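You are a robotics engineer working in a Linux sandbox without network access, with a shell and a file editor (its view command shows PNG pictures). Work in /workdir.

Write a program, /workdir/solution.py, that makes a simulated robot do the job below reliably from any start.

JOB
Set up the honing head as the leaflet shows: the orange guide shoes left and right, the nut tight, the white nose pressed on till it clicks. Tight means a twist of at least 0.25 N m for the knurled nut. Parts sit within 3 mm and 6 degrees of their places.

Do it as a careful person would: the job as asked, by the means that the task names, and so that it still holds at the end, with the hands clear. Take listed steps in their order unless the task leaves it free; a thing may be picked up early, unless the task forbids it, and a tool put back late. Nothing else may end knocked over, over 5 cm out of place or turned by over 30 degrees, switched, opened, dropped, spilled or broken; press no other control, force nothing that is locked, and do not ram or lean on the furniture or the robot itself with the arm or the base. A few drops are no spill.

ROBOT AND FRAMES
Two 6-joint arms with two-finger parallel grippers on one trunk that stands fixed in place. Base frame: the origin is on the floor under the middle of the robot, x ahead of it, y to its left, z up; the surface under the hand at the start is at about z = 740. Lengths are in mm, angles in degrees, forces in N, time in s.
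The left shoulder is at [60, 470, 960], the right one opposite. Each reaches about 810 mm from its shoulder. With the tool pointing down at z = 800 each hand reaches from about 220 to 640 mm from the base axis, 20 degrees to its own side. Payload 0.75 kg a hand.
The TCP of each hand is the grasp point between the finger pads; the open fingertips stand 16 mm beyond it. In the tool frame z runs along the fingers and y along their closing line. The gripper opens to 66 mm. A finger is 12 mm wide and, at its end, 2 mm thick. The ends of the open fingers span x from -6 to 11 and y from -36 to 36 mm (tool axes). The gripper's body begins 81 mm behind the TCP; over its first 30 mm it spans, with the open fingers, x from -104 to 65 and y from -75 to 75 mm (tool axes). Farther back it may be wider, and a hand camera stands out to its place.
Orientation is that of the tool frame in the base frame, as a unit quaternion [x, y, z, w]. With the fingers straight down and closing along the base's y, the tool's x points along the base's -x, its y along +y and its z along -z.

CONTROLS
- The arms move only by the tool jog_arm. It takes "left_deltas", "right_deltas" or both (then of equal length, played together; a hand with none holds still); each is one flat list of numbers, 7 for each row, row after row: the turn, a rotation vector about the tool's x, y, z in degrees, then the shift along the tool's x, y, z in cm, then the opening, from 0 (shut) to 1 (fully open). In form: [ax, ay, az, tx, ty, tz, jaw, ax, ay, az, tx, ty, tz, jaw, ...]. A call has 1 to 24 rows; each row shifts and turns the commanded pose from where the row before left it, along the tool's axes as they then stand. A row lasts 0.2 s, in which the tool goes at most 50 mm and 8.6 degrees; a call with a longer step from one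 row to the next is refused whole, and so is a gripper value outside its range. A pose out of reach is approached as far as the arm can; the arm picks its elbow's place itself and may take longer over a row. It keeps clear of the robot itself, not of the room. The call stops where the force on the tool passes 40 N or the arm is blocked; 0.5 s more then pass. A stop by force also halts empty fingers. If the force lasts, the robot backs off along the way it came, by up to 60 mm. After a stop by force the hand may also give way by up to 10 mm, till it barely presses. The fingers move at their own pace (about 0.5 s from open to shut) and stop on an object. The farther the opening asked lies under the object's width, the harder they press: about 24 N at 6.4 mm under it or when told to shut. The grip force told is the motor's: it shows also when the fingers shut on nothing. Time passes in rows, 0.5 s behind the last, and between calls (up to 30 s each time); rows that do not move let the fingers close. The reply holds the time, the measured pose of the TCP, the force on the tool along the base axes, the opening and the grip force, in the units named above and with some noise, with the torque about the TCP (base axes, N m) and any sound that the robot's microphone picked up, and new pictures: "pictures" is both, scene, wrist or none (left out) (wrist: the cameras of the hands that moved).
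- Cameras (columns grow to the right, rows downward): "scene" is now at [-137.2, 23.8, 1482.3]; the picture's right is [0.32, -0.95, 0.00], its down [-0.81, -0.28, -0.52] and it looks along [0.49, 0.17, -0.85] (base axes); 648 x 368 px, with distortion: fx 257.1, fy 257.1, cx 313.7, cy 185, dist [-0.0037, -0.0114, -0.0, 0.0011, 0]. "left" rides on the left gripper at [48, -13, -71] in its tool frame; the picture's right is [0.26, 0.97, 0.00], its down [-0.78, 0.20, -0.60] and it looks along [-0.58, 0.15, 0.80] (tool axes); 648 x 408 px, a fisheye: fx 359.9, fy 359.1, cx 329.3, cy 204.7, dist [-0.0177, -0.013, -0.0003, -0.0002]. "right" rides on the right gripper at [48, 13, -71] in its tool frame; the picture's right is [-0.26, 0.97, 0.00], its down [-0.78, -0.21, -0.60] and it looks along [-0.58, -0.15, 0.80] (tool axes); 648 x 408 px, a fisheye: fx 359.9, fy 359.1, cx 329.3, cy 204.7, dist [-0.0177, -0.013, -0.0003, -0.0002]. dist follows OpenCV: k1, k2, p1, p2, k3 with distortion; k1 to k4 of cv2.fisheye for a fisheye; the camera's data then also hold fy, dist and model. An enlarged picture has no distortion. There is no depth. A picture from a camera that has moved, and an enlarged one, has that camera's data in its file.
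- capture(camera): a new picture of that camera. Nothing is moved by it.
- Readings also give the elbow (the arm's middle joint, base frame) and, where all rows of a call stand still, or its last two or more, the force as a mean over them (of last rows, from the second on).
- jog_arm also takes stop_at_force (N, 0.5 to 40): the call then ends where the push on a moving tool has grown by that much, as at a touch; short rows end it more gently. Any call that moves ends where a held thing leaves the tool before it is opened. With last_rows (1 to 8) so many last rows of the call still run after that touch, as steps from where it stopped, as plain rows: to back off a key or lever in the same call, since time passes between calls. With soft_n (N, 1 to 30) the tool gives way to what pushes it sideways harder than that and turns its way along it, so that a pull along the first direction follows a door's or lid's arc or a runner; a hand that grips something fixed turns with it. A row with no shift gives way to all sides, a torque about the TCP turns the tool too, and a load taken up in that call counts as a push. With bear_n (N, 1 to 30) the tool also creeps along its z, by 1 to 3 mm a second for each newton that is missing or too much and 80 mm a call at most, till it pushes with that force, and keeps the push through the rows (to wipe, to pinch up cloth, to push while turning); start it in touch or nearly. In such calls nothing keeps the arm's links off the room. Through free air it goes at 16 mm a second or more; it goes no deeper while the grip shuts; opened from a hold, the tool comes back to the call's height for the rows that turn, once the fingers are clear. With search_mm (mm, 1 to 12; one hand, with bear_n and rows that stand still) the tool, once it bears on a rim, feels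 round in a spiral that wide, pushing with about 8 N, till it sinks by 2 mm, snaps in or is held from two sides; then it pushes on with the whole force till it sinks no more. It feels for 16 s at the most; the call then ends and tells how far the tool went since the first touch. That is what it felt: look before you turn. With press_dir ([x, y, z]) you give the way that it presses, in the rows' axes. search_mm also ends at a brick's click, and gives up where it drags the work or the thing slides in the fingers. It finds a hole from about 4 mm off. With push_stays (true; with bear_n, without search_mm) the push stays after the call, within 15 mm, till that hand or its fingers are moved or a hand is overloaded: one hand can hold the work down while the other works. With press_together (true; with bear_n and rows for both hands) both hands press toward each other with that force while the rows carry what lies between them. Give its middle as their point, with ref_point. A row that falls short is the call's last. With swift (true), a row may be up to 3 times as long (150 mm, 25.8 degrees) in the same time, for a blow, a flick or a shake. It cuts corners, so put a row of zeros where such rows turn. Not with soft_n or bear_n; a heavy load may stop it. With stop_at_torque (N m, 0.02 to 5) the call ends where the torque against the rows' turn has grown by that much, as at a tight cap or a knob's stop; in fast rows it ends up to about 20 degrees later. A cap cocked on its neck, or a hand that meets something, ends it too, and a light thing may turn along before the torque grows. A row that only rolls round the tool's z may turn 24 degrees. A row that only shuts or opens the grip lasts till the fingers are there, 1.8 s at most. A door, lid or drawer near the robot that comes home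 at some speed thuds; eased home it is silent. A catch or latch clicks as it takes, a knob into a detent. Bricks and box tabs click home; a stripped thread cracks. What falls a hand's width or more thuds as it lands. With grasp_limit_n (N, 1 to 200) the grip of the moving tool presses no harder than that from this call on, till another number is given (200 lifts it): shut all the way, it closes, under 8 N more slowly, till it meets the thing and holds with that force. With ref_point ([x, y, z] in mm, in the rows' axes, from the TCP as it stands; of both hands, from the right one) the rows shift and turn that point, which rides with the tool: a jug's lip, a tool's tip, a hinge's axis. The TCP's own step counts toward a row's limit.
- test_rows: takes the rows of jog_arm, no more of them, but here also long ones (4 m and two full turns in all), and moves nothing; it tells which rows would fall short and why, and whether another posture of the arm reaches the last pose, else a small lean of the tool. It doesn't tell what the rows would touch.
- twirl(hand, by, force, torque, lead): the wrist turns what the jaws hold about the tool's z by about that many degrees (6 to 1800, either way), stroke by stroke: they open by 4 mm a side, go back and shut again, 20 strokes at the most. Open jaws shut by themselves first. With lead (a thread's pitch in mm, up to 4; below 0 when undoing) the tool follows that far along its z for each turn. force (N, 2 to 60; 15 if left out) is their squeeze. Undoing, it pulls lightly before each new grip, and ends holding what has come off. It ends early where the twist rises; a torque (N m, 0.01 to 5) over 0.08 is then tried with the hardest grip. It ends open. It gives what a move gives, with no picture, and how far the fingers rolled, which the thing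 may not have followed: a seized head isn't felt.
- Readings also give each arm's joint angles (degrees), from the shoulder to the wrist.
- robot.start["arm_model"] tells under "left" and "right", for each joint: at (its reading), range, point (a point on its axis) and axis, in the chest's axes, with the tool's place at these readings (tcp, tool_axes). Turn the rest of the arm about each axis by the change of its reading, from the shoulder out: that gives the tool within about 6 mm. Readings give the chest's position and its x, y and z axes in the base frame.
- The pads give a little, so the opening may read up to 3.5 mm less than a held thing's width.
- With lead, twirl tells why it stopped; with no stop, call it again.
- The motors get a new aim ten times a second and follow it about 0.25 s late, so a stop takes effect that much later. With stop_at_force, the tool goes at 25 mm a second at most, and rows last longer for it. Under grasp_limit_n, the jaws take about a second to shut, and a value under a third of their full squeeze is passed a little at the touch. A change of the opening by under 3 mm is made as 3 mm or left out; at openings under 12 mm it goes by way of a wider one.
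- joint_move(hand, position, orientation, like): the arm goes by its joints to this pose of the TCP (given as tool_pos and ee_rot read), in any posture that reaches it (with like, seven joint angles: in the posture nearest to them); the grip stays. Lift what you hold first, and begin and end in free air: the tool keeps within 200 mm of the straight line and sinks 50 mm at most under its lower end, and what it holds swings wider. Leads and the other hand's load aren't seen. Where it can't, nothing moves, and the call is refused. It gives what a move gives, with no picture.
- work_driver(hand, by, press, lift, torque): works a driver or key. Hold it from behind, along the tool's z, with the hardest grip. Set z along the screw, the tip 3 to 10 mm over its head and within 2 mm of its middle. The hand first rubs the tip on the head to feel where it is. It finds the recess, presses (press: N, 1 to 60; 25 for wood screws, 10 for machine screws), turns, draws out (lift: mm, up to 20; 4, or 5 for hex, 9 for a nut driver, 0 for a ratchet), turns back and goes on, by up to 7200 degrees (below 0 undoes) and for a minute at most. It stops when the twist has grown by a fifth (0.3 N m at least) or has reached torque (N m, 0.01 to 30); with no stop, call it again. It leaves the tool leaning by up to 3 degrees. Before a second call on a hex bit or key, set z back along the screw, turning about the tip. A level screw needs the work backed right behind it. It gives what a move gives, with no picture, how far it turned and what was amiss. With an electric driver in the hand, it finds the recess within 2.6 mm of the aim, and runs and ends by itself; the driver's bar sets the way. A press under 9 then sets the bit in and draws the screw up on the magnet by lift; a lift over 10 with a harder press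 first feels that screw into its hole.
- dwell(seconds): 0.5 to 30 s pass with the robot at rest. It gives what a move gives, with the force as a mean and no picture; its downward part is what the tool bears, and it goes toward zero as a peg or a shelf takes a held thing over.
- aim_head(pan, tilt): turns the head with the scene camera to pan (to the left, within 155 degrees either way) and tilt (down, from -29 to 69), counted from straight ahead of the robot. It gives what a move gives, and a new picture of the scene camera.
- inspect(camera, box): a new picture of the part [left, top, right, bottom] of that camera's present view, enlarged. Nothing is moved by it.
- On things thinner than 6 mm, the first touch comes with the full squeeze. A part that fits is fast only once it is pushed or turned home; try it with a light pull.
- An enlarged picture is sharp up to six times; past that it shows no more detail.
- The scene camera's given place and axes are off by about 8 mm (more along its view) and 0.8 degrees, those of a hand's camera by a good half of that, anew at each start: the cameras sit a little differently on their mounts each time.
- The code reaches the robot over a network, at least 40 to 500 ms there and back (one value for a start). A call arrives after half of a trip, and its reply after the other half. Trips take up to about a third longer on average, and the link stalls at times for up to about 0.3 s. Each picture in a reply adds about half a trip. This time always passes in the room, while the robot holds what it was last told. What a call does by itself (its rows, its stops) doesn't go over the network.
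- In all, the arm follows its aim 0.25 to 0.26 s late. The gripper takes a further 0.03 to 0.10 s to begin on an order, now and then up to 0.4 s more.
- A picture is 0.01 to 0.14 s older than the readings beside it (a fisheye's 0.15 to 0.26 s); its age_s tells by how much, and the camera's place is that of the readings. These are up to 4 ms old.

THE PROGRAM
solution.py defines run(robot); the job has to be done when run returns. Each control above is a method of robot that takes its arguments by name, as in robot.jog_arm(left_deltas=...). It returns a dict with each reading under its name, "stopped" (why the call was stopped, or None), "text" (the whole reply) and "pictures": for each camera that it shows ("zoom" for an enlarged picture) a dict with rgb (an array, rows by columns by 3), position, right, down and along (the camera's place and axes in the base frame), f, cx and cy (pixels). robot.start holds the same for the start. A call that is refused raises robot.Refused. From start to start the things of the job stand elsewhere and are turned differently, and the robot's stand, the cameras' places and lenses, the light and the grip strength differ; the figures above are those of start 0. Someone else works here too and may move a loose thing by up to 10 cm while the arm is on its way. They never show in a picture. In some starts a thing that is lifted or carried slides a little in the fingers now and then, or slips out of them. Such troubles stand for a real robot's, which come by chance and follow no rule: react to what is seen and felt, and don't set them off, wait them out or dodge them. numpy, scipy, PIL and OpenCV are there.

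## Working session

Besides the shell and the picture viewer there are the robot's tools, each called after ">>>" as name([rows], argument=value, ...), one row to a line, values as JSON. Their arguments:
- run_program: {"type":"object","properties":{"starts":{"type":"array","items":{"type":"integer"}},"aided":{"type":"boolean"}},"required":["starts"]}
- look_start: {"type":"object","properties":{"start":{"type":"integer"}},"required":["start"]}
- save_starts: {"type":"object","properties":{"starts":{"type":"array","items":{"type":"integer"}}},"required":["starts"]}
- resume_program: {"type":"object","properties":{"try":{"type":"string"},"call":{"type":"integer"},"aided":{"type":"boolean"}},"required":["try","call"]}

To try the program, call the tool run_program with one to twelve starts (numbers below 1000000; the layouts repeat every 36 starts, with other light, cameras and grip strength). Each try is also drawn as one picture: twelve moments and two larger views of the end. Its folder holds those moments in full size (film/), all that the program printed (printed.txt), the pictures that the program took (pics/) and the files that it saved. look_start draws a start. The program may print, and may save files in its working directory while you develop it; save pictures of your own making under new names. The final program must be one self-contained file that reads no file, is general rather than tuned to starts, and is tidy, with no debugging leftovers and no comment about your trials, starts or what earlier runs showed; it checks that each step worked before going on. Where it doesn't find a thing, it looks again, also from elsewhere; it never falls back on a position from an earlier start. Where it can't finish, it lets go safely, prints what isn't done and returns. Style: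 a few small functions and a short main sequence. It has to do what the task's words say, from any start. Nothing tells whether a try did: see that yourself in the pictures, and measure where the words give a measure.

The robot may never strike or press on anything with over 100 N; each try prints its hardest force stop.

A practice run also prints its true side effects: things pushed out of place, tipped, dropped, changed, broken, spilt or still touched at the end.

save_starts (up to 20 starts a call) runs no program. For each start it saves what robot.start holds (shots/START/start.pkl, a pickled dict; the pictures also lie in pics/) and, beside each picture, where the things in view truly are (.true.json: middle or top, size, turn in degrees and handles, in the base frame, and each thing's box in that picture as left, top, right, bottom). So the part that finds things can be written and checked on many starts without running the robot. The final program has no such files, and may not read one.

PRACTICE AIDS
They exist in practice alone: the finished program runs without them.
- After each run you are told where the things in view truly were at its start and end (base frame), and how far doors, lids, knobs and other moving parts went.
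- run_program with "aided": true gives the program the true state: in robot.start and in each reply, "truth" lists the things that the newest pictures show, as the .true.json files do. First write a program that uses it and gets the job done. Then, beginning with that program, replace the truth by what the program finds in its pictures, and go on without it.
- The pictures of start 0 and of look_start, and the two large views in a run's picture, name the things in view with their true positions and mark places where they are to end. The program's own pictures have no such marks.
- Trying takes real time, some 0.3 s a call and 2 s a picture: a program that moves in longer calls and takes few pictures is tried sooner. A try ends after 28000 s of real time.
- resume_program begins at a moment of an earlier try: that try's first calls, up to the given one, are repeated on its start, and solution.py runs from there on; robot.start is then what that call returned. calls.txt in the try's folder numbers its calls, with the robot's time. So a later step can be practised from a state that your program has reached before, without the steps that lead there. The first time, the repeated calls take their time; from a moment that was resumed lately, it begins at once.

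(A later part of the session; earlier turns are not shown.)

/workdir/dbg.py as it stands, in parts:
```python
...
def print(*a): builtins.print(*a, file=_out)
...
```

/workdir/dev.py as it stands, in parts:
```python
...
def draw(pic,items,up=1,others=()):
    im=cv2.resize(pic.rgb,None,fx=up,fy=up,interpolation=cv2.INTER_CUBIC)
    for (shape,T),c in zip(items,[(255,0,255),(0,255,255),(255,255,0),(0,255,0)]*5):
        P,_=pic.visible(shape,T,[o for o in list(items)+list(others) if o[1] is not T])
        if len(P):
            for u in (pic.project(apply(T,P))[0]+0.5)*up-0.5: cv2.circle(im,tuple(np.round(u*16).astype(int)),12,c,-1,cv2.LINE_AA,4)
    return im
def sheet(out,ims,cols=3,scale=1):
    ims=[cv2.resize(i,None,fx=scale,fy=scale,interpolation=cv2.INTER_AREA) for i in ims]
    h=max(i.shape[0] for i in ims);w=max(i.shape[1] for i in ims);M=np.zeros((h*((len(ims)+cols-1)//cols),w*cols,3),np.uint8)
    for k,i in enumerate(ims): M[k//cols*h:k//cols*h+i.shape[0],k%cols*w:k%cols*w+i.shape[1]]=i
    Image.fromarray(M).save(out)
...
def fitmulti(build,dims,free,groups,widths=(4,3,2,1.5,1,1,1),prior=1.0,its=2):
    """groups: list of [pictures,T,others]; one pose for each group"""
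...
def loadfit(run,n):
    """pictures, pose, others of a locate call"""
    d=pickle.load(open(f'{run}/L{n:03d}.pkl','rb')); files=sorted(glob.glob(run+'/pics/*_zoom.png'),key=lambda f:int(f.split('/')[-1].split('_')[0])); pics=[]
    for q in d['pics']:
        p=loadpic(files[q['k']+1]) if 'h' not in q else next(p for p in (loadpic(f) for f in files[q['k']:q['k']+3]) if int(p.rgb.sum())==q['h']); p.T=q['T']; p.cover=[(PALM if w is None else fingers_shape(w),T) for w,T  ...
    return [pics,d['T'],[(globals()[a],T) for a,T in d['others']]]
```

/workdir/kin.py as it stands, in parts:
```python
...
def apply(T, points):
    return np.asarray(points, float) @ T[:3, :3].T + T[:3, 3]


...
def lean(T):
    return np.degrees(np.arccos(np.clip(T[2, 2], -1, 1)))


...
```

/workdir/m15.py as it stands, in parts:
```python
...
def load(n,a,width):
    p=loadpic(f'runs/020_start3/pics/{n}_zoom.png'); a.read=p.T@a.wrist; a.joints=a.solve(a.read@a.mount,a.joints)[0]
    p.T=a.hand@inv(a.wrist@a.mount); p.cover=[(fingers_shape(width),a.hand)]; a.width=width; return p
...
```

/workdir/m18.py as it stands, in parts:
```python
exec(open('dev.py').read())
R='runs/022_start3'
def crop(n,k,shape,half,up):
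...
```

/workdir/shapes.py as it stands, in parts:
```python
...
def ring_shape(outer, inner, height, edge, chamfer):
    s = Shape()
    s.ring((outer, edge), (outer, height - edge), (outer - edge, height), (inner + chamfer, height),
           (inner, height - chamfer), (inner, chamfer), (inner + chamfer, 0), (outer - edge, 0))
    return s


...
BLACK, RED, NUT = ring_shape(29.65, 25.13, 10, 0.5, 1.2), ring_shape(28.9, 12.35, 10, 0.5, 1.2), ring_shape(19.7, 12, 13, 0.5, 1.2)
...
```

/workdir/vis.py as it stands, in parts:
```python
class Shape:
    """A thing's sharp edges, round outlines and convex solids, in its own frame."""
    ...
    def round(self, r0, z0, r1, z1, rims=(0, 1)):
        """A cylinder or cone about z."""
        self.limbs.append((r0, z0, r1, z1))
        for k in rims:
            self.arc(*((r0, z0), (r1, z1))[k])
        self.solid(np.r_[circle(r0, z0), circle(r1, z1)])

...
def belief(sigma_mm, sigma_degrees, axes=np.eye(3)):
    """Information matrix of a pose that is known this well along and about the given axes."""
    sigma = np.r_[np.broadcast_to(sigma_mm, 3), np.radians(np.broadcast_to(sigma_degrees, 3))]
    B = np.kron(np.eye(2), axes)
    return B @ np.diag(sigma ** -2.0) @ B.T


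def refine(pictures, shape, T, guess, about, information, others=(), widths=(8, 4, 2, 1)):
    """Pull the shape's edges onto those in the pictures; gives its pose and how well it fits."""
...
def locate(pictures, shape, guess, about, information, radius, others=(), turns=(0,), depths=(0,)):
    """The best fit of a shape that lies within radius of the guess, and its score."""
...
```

View /workdir/v/a.png

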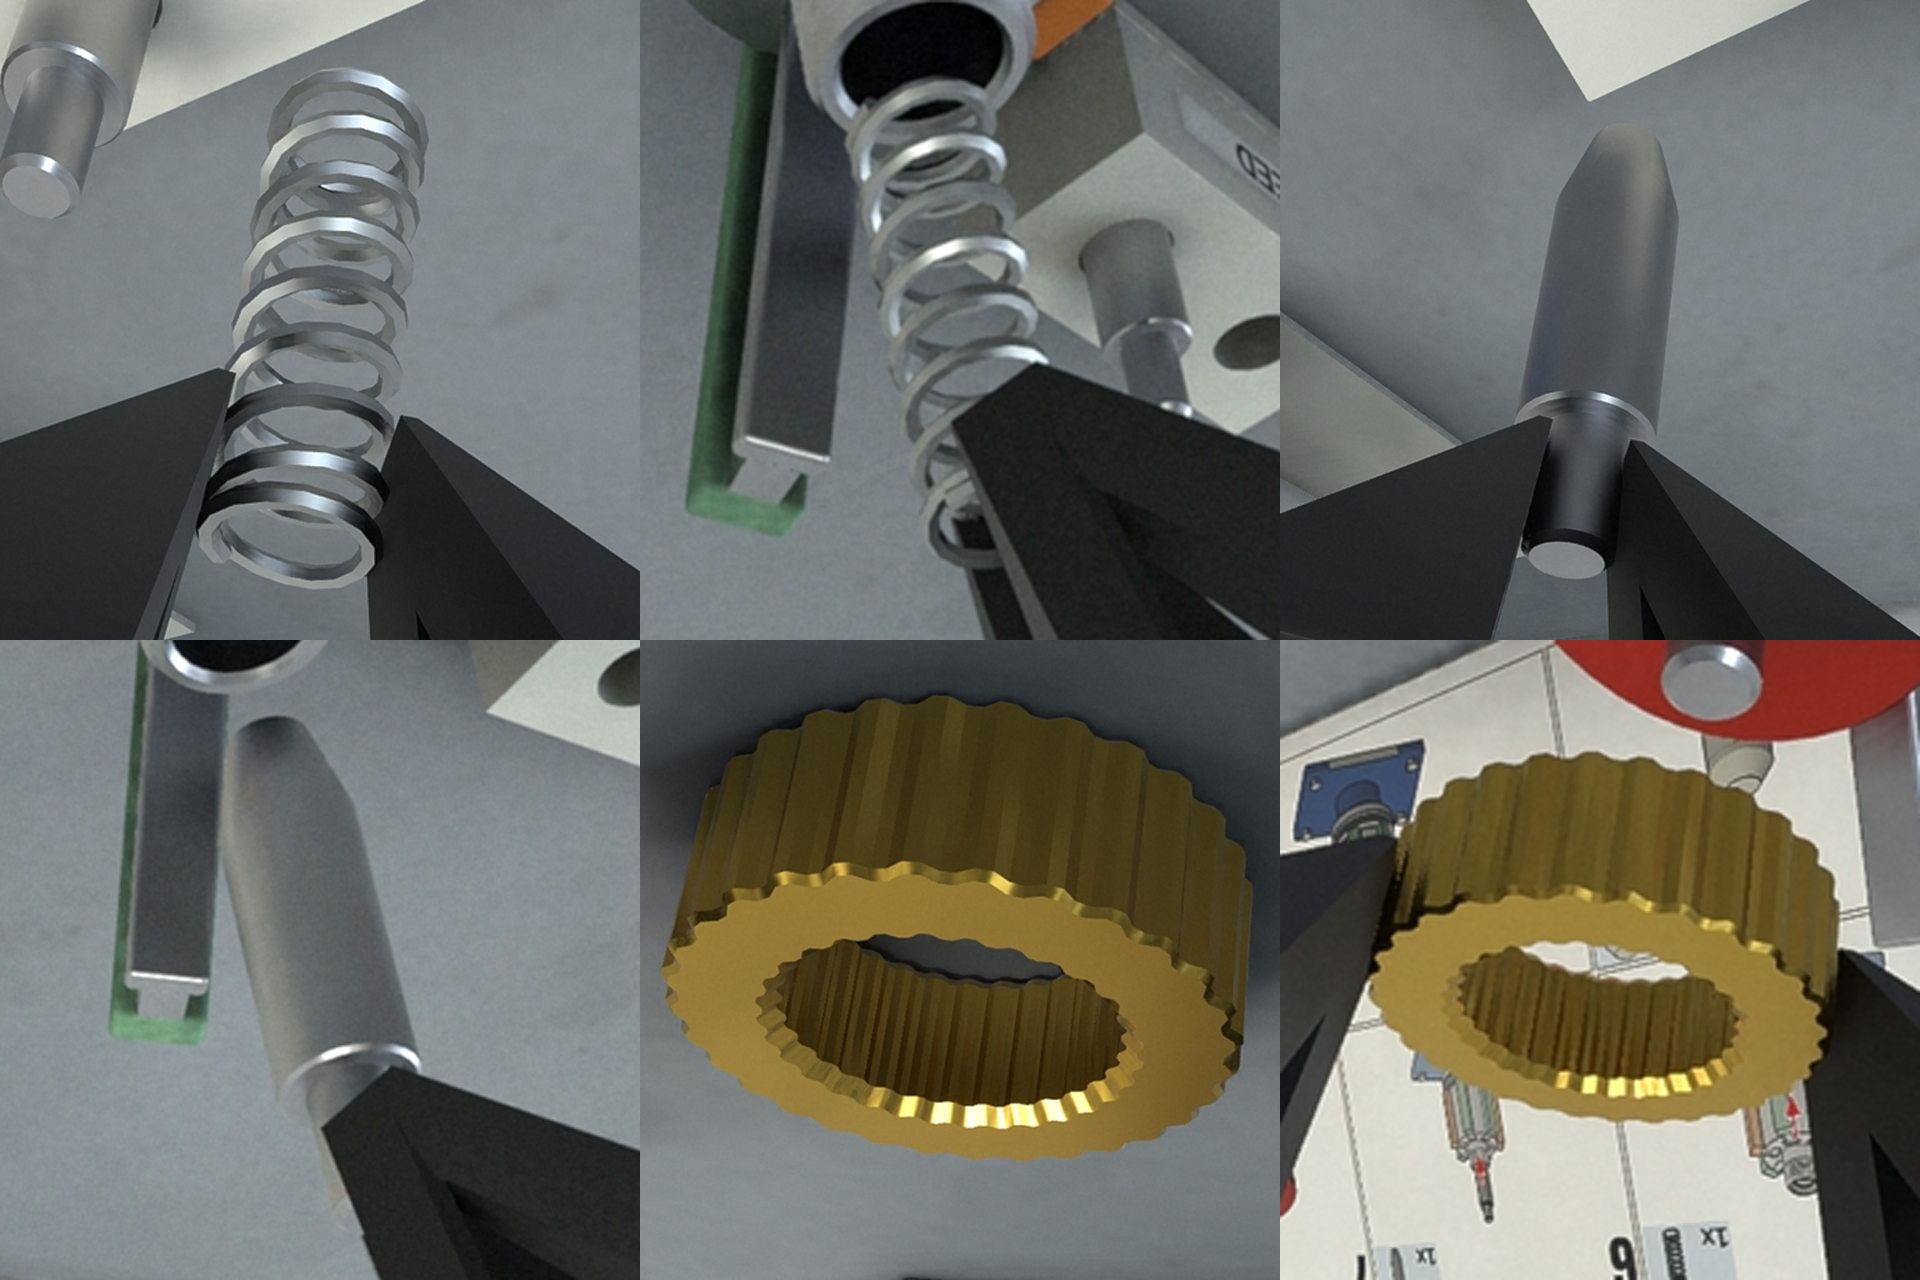

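```bash
cd /workdir; python3 - <<'EOF'
import json
for s in range(20):
    d=json.load(open(f'/workdir/shots/{s}/pics/000_scene.true.json'))['things']
    print([t['yaw'] for t in d if 'spring' in t['name']],end='')
EOF
cat > m19.py <<'EOF'
exec(open('dev.py').read())
R='runs/022_start3'
def groups(ns,S,r=3,keep=1):
    out=[]
    for n in ns:
        pics,T,o=loadfit(R,n); mid=apply(T,S.middle)
        T,s=locate(pics,S,T,mid,belief(4,4),r,o,depths=(-3,0,3)); out.append([pics,T,o])
    return out
def report(G,S):
    for g in G:
        print(g[1][:3,3],round(lean(g[1]),1),[(refine([p],S,g[1],g[1],g[1][:3,3],belief(5,2),g[2],(2,1,1))[0][:3,3]-g[1][:3,3]) for p in g[0] if len(g[0])>1])
ims=[]
def cone(tip,zc,r,zs,c,rs,top,c2):
    s=Shape(); s.round(tip,0,r,zc,rims=(0,)); s.round(r,zc,r,zs-c,rims=(1,)); s.round(r,zs-c,r-c,zs,rims=(1,)); s.round(rs,zs,rs,top-c2,rims=(1,)); s.round(rs,top-c2,rs-c2,top,rims=(1,)); return s
d=dict(tip=4,zc=14,r=7.9,zs=46,c=0.8,rs=4.9,top=61.5,c2=0.9)
G=groups((18,19,20,21,27,32),cone(**d)); d=fitmulti(cone,d,[k for k in d if k!='top'],G,widths=(3,2,1.5,1,1)); S=cone(**d); report(G,S)
ims+=[draw(p,[(S,g[1])],1,g[2]) for g in (G[2],G[3],G[5]) for p in g[0]]
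d=dict(outer=28.9,inner=12.35,height=10,edge=.5,chamfer=1.2)
G=groups((33,34,35,36,42,47),RED); d=fitmulti(ring_shape,d,list(d),G,widths=(3,2,1.5,1,1)); S=ring_shape(**d); report(G,S)
ims+=[draw(p,[(S,g[1])],1,g[2]) for g in (G[5],) for p in g[0]]
d=dict(outer=19.7,inner=12,height=13,edge=.5,chamfer=1.2)
G=groups((73,74,75,76,82),NUT); d=fitmulti(ring_shape,d,list(d),G,widths=(3,2,1.5,1,1)); S=ring_shape(**d); report(G,S)
ims+=[draw(p,[(S,g[1])],1,g[2]) for g in (G[4],) for p in g[0]]
sheet('v/a.png',ims,4,0.72)
EOF
python3 m19.py
```

```text
[-90.0][-90.0][-90.0][-90.0][-90.0][-90.0][-90.0][-90.0][-90.0][-90.0][-90.0][-90.0][-90.0][-90.0][-90.0][-90.0][-90.0][-90.0][-90.0][-90.0]{'tip': 4.96, 'zc': 11.84, 'r': 7.94, 'zs': 46.13, 'c': 0.5, 'rs': 4.95, 'top': 61.5, 'c2': 0.99} [0.78 0.75 0.71 0.86 0.54 0.89 0.66 0.86]
[617.04 208.44 748.04] 0.4 []
[616.65 208.21 747.49] 0.3 []
[616.5  208.36 746.91] 0.4 []
[616.95 209.09 820.83] 1.6 []
[542.15  30.56 890.8 ] 6.1 [array([ 0.57,  0.69, -0.22]), array([-0.12, -0.  ,  0.09])]
[549.7   43.94 884.04] 3.1 [array([ 0.35,  0.36, -0.36]), array([-0.21,  0.16,  0.11])]
{'outer': 28.73, 'inner': 12.14, 'height': 9.94, 'edge': 0.48, 'chamfer': 1.49} [0.9  0.88 0.91 0.9  0.75 0.83 0.87 0.88]
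[418.24 208.61 741.9 ] 0.6 []
[418.   207.98 741.51] 0.7 []
[417.42 207.99 741.13] 0.6 []
[419.24 206.56 789.73] 0.9 []
[545.96  39.23 925.98] 1.9 [array([ 0.05, -0.1 ,  0.3 ]), array([-0.12, -0.04, -0.1 ])]
[546.11  37.31 902.4 ] 1.1 [array([-0.11, -0.13,  0.2 ]), array([ 0.03, -0.08, -0.09])]
{'outer': 19.72, 'inner': 12.06, 'height': 12.92, 'edge': 0.28, 'chamfer': 1.18} [0.72 0.6  0.62 0.61 0.75 0.79]
[411.5    5.19 741.46] 0.7 []
[411.4    4.85 741.49] 0.9 []
[411.52   4.54 741.22] 0.6 []
[414.41   4.35 789.16] 0.4 []
[540.57  34.39 924.7 ] 0.9 [array([ 0.1 ,  0.49, -0.43]), array([-0.04,  0.23,  0.24])]
```

View /workdir/v/a.png

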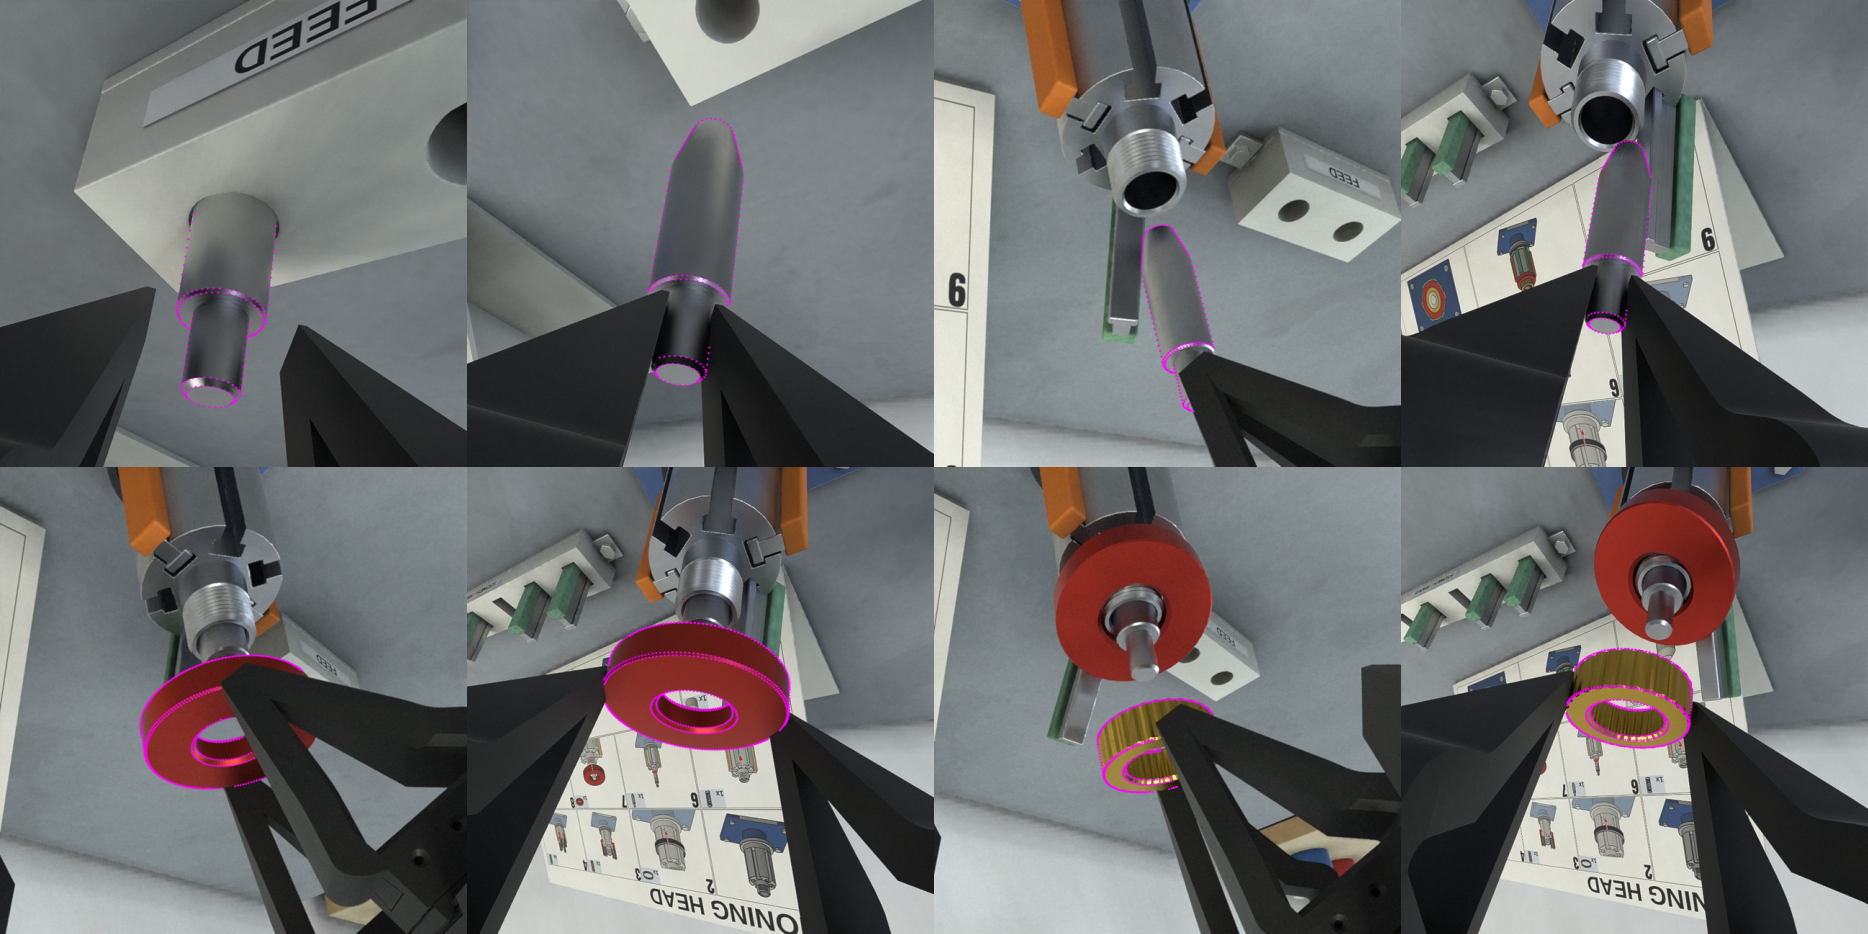

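```bash
cd /workdir && ls && cat mk.sh
```

```text
arm.py
base.py
bodyfit.pkl
cam.py
cell.py
ck.py
dbg.py
dev.py
dry.py
e1.py
e10.py
e11.py
e12.py
e13.py
e14.py
e2.py
e3.py
e4.py
e5.py
e6.py
e7.py
e8.py
e9.py
h1.py
i1.py
i10.py
i2.py
i3.py
i4.py
i5.py
i6.py
i7.py
i8.py
i9.py
kin.py
lay.py
m1.py
m10.py
m11.py
m12.py
m13.py
m14.py
m15.py
m16.py
m17.py
m18.py
m19.py
m2.py
m3.py
m4.py
m5.py
m6.py
m7.py
m8.py
m9.py
mk.sh
mont.py
old
pics
plot.py
runs
shapes.py
shots
solution.py
start0
state.py
v
vis.py
#!/bin/bash
cd /workdir; cat kin.py vis.py shapes.py arm.py "${@:1:$#-1}" dbg.py "${@: -1}" > solution.py; cd v; python3 -c "import runpy;runpy.run_path(\"../solution.py\")"
```

```bash
cd /workdir && cat kin.py vis.py
```

```text
from functools import cached_property
from itertools import combinations, product

import cv2
import numpy as np
from scipy.spatial import ConvexHull
from scipy.spatial.transform import Rotation


def rot(vector):
    return cv2.Rodrigues(np.array(vector, float))[0]


def rotvec(R):
    return Rotation.from_matrix(R).as_rotvec()


def ortho(M):
    u, _, v = np.linalg.svd(M)
    return u @ v


def pose(R, position):
    T = np.eye(4)
    T[:3, :3], T[:3, 3] = R, position
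    return T


def inv(T):
    return pose(T[:3, :3].T, -T[:3, :3].T @ T[:3, 3])


def apply(T, points):
    return np.asarray(points, float) @ T[:3, :3].T + T[:3, 3]


def shift(x=0.0, y=0.0, z=0.0):
    return pose(np.eye(3), [x, y, z])


def spin(degrees):
    return pose(rot([0, 0, np.radians(degrees)]), [0, 0, 0])


def twist(x, about):
    """The motion that shifts by x[:3] and turns by x[3:] about a point."""
    R = rot(x[3:])
    return pose(R, about + x[:3] - R @ about)


def moved(T, x):
    return twist(x, T[:3, 3]) @ T


def gap(A, B):
    """The shift and turn that take pose A to pose B."""
    return np.r_[B[:3, 3] - A[:3, 3], rotvec(B[:3, :3] @ A[:3, :3].T)]


def polar(r, degrees):
    a = np.radians(degrees)
    return np.c_[r * np.cos(a), r * np.sin(a)]


def circle(r, z):
    return np.c_[polar(r, np.arange(0, 360, 15)), np.full(24, z)]


def heading(v):
    return np.degrees(np.arctan2(v[1], v[0]))


def lean(T):
    return np.degrees(np.arccos(np.clip(T[2, 2], -1, 1)))


def aim(azimuth, tilt, position=(0, 0, 0)):
    """A hand that points down, tilted toward the azimuth, and closes across it."""
    return shift(*position) @ spin(azimuth) @ pose(rot([0, np.radians(180 - tilt), 0]), [0, 0, 0])


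def size(v):
    return np.linalg.norm(v)


def unit(v):
    return v / np.maximum(np.linalg.norm(v, axis=-1, keepdims=True), 1e-9)


class Shape:
    """A thing's sharp edges, round outlines and convex solids, in its own frame."""

    def __init__(self, spacing=1.0):
        self.spacing = spacing
        self.points, self.tangents = np.zeros((0, 3)), np.zeros((0, 3))
        self.limbs, self.wires, self.solids = [], [], []

    def count(self, length):
        """How many points stand for a straight edge; long edges get fewer for their length."""
        return int(np.sqrt(8 * length) / self.spacing + 1.37)

    def line(self, *corners):
        corners = np.array(corners, float)
        for a, b in zip(corners, corners[1:]):
            length = np.linalg.norm(b - a)
            n = self.count(length)
            self.points = np.r_[self.points, a + np.outer((np.arange(n) + 0.5) / n, b - a)]
            self.tangents = np.r_[self.tangents, np.tile((b - a) / length, (n, 1))]

    def arc(self, r, z, start=0, end=360):
        n = max(2, int(np.radians(end - start) * r / self.spacing + 0.37))
        a = start + (np.arange(n) + 0.5) / n * (end - start)
        self.points = np.r_[self.points, np.c_[polar(r, a), np.full(n, z)]]
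        self.tangents = np.r_[self.tangents, np.c_[polar(1, a + 90), np.zeros(n)]]

    def solid(self, corners):
        faces = ConvexHull(corners).equations
        self.solids.append(faces[np.unique(faces.round(3), axis=0, return_index=True)[1]])

    def block(self, lower, upper, edges=True):
        """A convex solid between two outlines with matching corners."""
        self.solid(np.r_[lower, upper])
        if edges:
            self.line(*lower, lower[0])
            self.line(*upper, upper[0])
            for a, b in zip(lower, upper):
                self.line(a, b)

    def box(self, x0, x1, y0, y1, z0, z1, edges=True):
        self.block(*[[(x0, y0, z), (x1, y0, z), (x1, y1, z), (x0, y1, z)] for z in (z0, z1)], edges)

    def soft_box(self, x0, x1, y0, y1, z0, z1, r):
        """A box whose edges are rounded to the radius r."""
        corners = np.array(list(product((x0 + r, x1 - r), (y0 + r, y1 - r), (z0 + r, z1 - r))))
        for a, b in combinations(corners, 2):
            if (a != b).sum() == 1:
                outward = np.sign(a - corners.mean(0)) * (a == b)
                self.wires.append((np.linspace(a, b, self.count(size(b - a))), r, outward))
        ways = unit(np.array([way for way in product((-1, 0, 1), repeat=3) if 0 < np.abs(way).sum() < 3]))
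        self.solids.append(np.c_[ways, -(corners @ ways.T).max(0) - 0.95 * r])

    def round(self, r0, z0, r1, z1, rims=(0, 1)):
        """A cylinder or cone about z."""
        self.limbs.append((r0, z0, r1, z1))
        for k in rims:
            self.arc(*((r0, z0), (r1, z1))[k])
        self.solid(np.r_[circle(r0, z0), circle(r1, z1)])

    def ring(self, *profile):
        """A convex profile of (r, z), turned about z; its first side is the outer wall."""
        self.limbs.append((*profile[0], *profile[1]))
        inner = min(r for r, _ in profile)
        for r, z in profile:
            self.arc(r, z)
        for a in np.arange(0, 360, 20)[:, None] + [0, 10, 20]:
            self.solid(np.vstack([np.c_[polar(r * (1.012 if r < inner + 2 else 1), a), [z] * 3] for r, z in profile]))

    def edges(self, eye):
        """Points and directions of all edges, with the outlines as seen from eye."""
        points, tangents = [self.points], [self.tangents]
        for r0, z0, r1, z1 in self.limbs:
            r = r0 + (r1 - r0) * (eye[2] - z0) / (z1 - z0)
            c = r / max(np.hypot(*eye[:2]), 1e-6)
            n = self.count(z1 - z0)
            for side in (-1, 1) if abs(c) < 1 else ():
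                u = polar(1, np.degrees(np.arctan2(eye[1], eye[0]) + side * np.arccos(c)))[0]
                a, b = np.r_[r0 * u, z0], np.r_[r1 * u, z1]
                points.append(a + np.outer((np.arange(n) + 0.5) / n, b - a))
                tangents.append(np.tile((b - a) / np.linalg.norm(b - a), (n, 1)))
        for middle, radius, outward in self.wires:
            along = unit(np.gradient(middle, axis=0))
            across = unit(np.cross(along, middle - eye))
            for way in (across, -across):
                keep = (way * outward > -1e-3).all(1)
                points.append((middle + radius * way)[keep])
                tangents.append(along[keep])
        return np.vstack(points), np.vstack(tangents)

    @cached_property
    def cloud(self):
        return np.vstack([self.edges(np.array([500.0, 200, 500]))[0], *[wire[0] for wire in self.wires]])

    @cached_property
    def middle(self):
        return (self.cloud.min(0) + self.cloud.max(0)) / 2

    @cached_property
    def span(self):
        return np.ptp(self.cloud, axis=0).max()

    def distance(self, points):
        """About how far the nearest of some points is from this shape."""
        return min([(points @ faces[:, :3].T + faces[:, 3]).max(1).min() for faces in self.solids] or [np.inf])

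    def hides(self, eye, points, margin):
        """Which points lie behind this shape, grown by margin."""
        hidden = np.zeros(len(points), bool)
        for faces in self.solids:
            at_eye = faces[:, :3] @ eye + faces[:, 3] - margin
            rate = (points - eye) @ faces[:, :3].T
            t = -at_eye / np.where(np.abs(rate) < 1e-9, 1e-9, rate)
            enter = np.where(rate < -1e-9, t, 0).max(1)
            hidden |= enter < np.minimum(np.where(rate < -1e-9, 1, t).min(1), 1)
        return hidden


def camera_pose(data):
    return pose(ortho(np.c_[data["right"], data["down"], data["along"]]), data["position"])


class Picture:
    """An enlarged picture; T is its camera's pose and cover what may hide things in it."""

    def __init__(self, data):
        self.rgb = np.asarray(data["rgb"])
        self.T = camera_pose(data)
        self.f, self.centre = data["f"], np.array([data["cx"], data["cy"]])
        self.tone = cv2.GaussianBlur(16 * np.sqrt(self.rgb.astype(np.float32) + 4), (0, 0), 0.9)
        self.cover = []

    def project(self, points):
        v = apply(inv(self.T), points)
        return self.centre + self.f * v[:, :2] / np.maximum(v[:, 2:], 1), v

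    def ray(self, pixel):
        return self.T[:3, :3] @ np.r_[(pixel - self.centre) / self.f, 1]

    def inside(self, pixels, border=3):
        return ((pixels > border) & (pixels < np.array(self.rgb.shape[1::-1]) - 1 - border)).all(1)

    def normals(self, points, tangents):
        along = self.project(points + 0.1 * tangents)[0] - self.project(points)[0]
        length = np.linalg.norm(along, axis=1, keepdims=True)
        return along[:, ::-1] * [1, -1] / np.maximum(length, 1e-9)

    def visible(self, shape, T, others=()):
        """The shape's edge points, in its own frame, that this picture can show."""
        eye = self.T[:3, 3]
        points, tangents = shape.edges(apply(inv(T), eye))
        world = apply(T, points)
        keep = self.inside(self.project(world)[0]) & ~shape.hides(apply(inv(T), eye), points, -0.12)
        for other, at in [*self.cover, *others]:
            keep[keep] = ~other.hides(apply(inv(at), eye), apply(inv(at), world[keep]), 0.3)
        return points[keep], tangents[keep]

    def edge_field(self, scale):
        """Strength and doubled direction of the edges that show at a scale of so many pixels."""
        tone = cv2.GaussianBlur(self.tone, (0, 0), 0.4 * scale)
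        gx, gy = (cv2.Sobel(tone, cv2.CV_32F, *d) * (scale / 8) for d in ((1, 0), (0, 1)))
        xx, xy, yy = (gx * gx).sum(2), (gx * gy).sum(2), (gy * gy).sum(2)
        return cv2.GaussianBlur(np.dstack([xx - yy, 2 * xy]) / (xx + yy + 16)[..., None], (0, 0), 0.8 * scale)

    def colour(self, points):
        """The colour at some points, as a multiple of the table's."""
        pixels = self.project(points)[0]
        u, v = pixels[self.inside(pixels)].round().astype(int).T
        table = np.median(self.rgb[::4, ::4], axis=(0, 1))
        return (np.median(self.rgb[v, u], axis=0) + 4) / (table + 4) if len(u) else np.ones(3)

    def steps(self, pixels, normals, reach, count=5):
        """Offsets and strengths of the clearest steps of colour across each edge point."""
        offsets = np.arange(-reach - 1, reach + 2)
        profile = 0
        for side in (-2, 0, 2):
            at = (pixels + side * normals[:, ::-1] * [1, -1])[:, None] + offsets[:, None] * normals[:, None]
            profile = profile + cv2.remap(self.tone, at.astype(np.float32), None, cv2.INTER_LINEAR,
                                          borderMode=cv2.BORDER_REPLICATE)
        slope = np.linalg.norm(profile[:, 2:] - profile[:, :-2], axis=2) / 6
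        a, b, c = slope[:, :-2], slope[:, 1:-1], slope[:, 2:]
        peak = np.where((b > a) & (b >= c), b, 0)
        where = offsets[2:-2] + np.clip(0.5 * (a - c) / np.minimum(a - 2 * b + c, -1e-6), -0.5, 0.5)
        best = np.argsort(-peak, axis=1)[:, :count]
        peak = np.take_along_axis(peak, best, 1) ** 2
        return np.take_along_axis(where, best, 1), peak / (peak + 9)


def belief(sigma_mm, sigma_degrees, axes=np.eye(3)):
    """Information matrix of a pose that is known this well along and about the given axes."""
    sigma = np.r_[np.broadcast_to(sigma_mm, 3), np.radians(np.broadcast_to(sigma_degrees, 3))]
    B = np.kron(np.eye(2), axes)
    return B @ np.diag(sigma ** -2.0) @ B.T


def refine(pictures, shape, T, guess, about, information, others=(), widths=(8, 4, 2, 1)):
    """Pull the shape's edges onto those in the pictures; gives its pose and how well it fits."""
    local = apply(inv(guess), about)
    score = 0.0
    for width in widths:
        seen = []
        for picture in pictures:
            points, tangents = picture.visible(shape, T, others)
            if len(points) > 5:
                pixels = picture.project(apply(T, points))[0]
                normals = picture.normals(apply(T, points), tangents @ T[:3, :3].T)
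                where, strength = picture.steps(pixels, normals, int(2.5 * width) + 4)
                seen.append((picture, points, normals, (pixels * normals).sum(1)[:, None] + where, strength))
        if not seen:
            return T, 0.0
        for _ in range(6):
            centre = apply(T, local)
            H = information.copy()
            g = information @ np.r_[about - centre, rotvec(guess[:3, :3] @ T[:3, :3].T)]
            matches = []
            for picture, points, normals, where, strength in seen:
                world = apply(T, points)
                pixels, v = picture.project(world)
                miss = where - (pixels * normals).sum(1)[:, None]
                like = strength * np.exp(-0.5 * (miss / width) ** 2)
                share = like / (like.sum(1, keepdims=True) + 0.15)
                slope = np.c_[normals, -(normals * v[:, :2]).sum(1) / v[:, 2]] * picture.f / v[:, 2:]
                slope = slope @ picture.T[:3, :3].T
                J = np.c_[slope, np.cross(world - centre, slope)]
                weight = min(1, 100 / len(points)) / width ** 2
                H += weight * (J.T * share.sum(1)) @ J
                g += weight * J.T @ (share * miss).sum(1)
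                matches.append((strength * np.exp(-0.5 * (miss / 1.5) ** 2)).max(1))
            T = twist(np.linalg.solve(H, g), centre) @ T
        score = np.concatenate(matches).mean()
    return T, score


def candidates(picture, shape, T, axes, radius, others=(), count=2):
    """Poses, shifted by up to radius (mm) along two axes, at which the shape's edges match best."""
    points, tangents = picture.visible(shape, T, others)
    if len(points) < 10:
        return []
    every = len(points) // 150 + 1
    world = apply(T, points[::every])
    normals = picture.normals(world, tangents[::every] @ T[:3, :3].T)
    pixel = picture.project(world)[1][:, 2].mean() / picture.f
    step = max(pixel, min(radius / 30, 2.0))
    n = int(radius / step)
    field = picture.edge_field(step / pixel)
    P = np.c_[picture.f * np.eye(3, 2), [*picture.centre, 1]] @ inv(picture.T)[:3]
    votes = 0
    for point, (a, b) in zip(world - n * step * axes.sum(1), normals):
        H = np.c_[step * P[:, :3] @ axes, P @ [*point, 1]]
        seen = cv2.warpPerspective(field, H, (2 * n + 1,) * 2, flags=cv2.WARP_INVERSE_MAP)
        votes = votes + seen[..., 0] * float(a * a - b * b) + seen[..., 1] * float(2 * a * b)
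    rows, columns = np.nonzero((votes == cv2.dilate(votes, np.ones((5, 5)))) & (votes > 0))
    best = np.argsort(-votes[rows, columns])[:count]
    return [shift(*axes @ move) @ T for move in step * (np.c_[columns[best], rows[best]] - n)]


def best(fits):
    return max(fits, key=lambda fit: fit[1], default=(None, 0.0))


def locate(pictures, shape, guess, about, information, radius, others=(), turns=(0,), depths=(0,)):
    """The best fit of a shape that lies within radius of the guess, and its score."""
    starts = [guess]
    for picture, turn, depth in product(pictures, turns, depths):
        sight = unit(about - picture.T[:3, 3])
        T = twist(np.r_[depth * sight, np.radians(turn) * sight], about) @ guess
        starts += candidates(picture, shape, T, picture.T[:3, :2], radius, others, 2 if len(depths) == 1 else 1)
    fits = [refine(pictures, shape, T, guess, about, information, others, (4, 2)) for T in starts]
    fits.sort(key=lambda fit: -fit[1])
    return best(refine(pictures, shape, T, guess, about, information, others, (2.5, 1.5, 1)) for T, _ in fits[:3])
```

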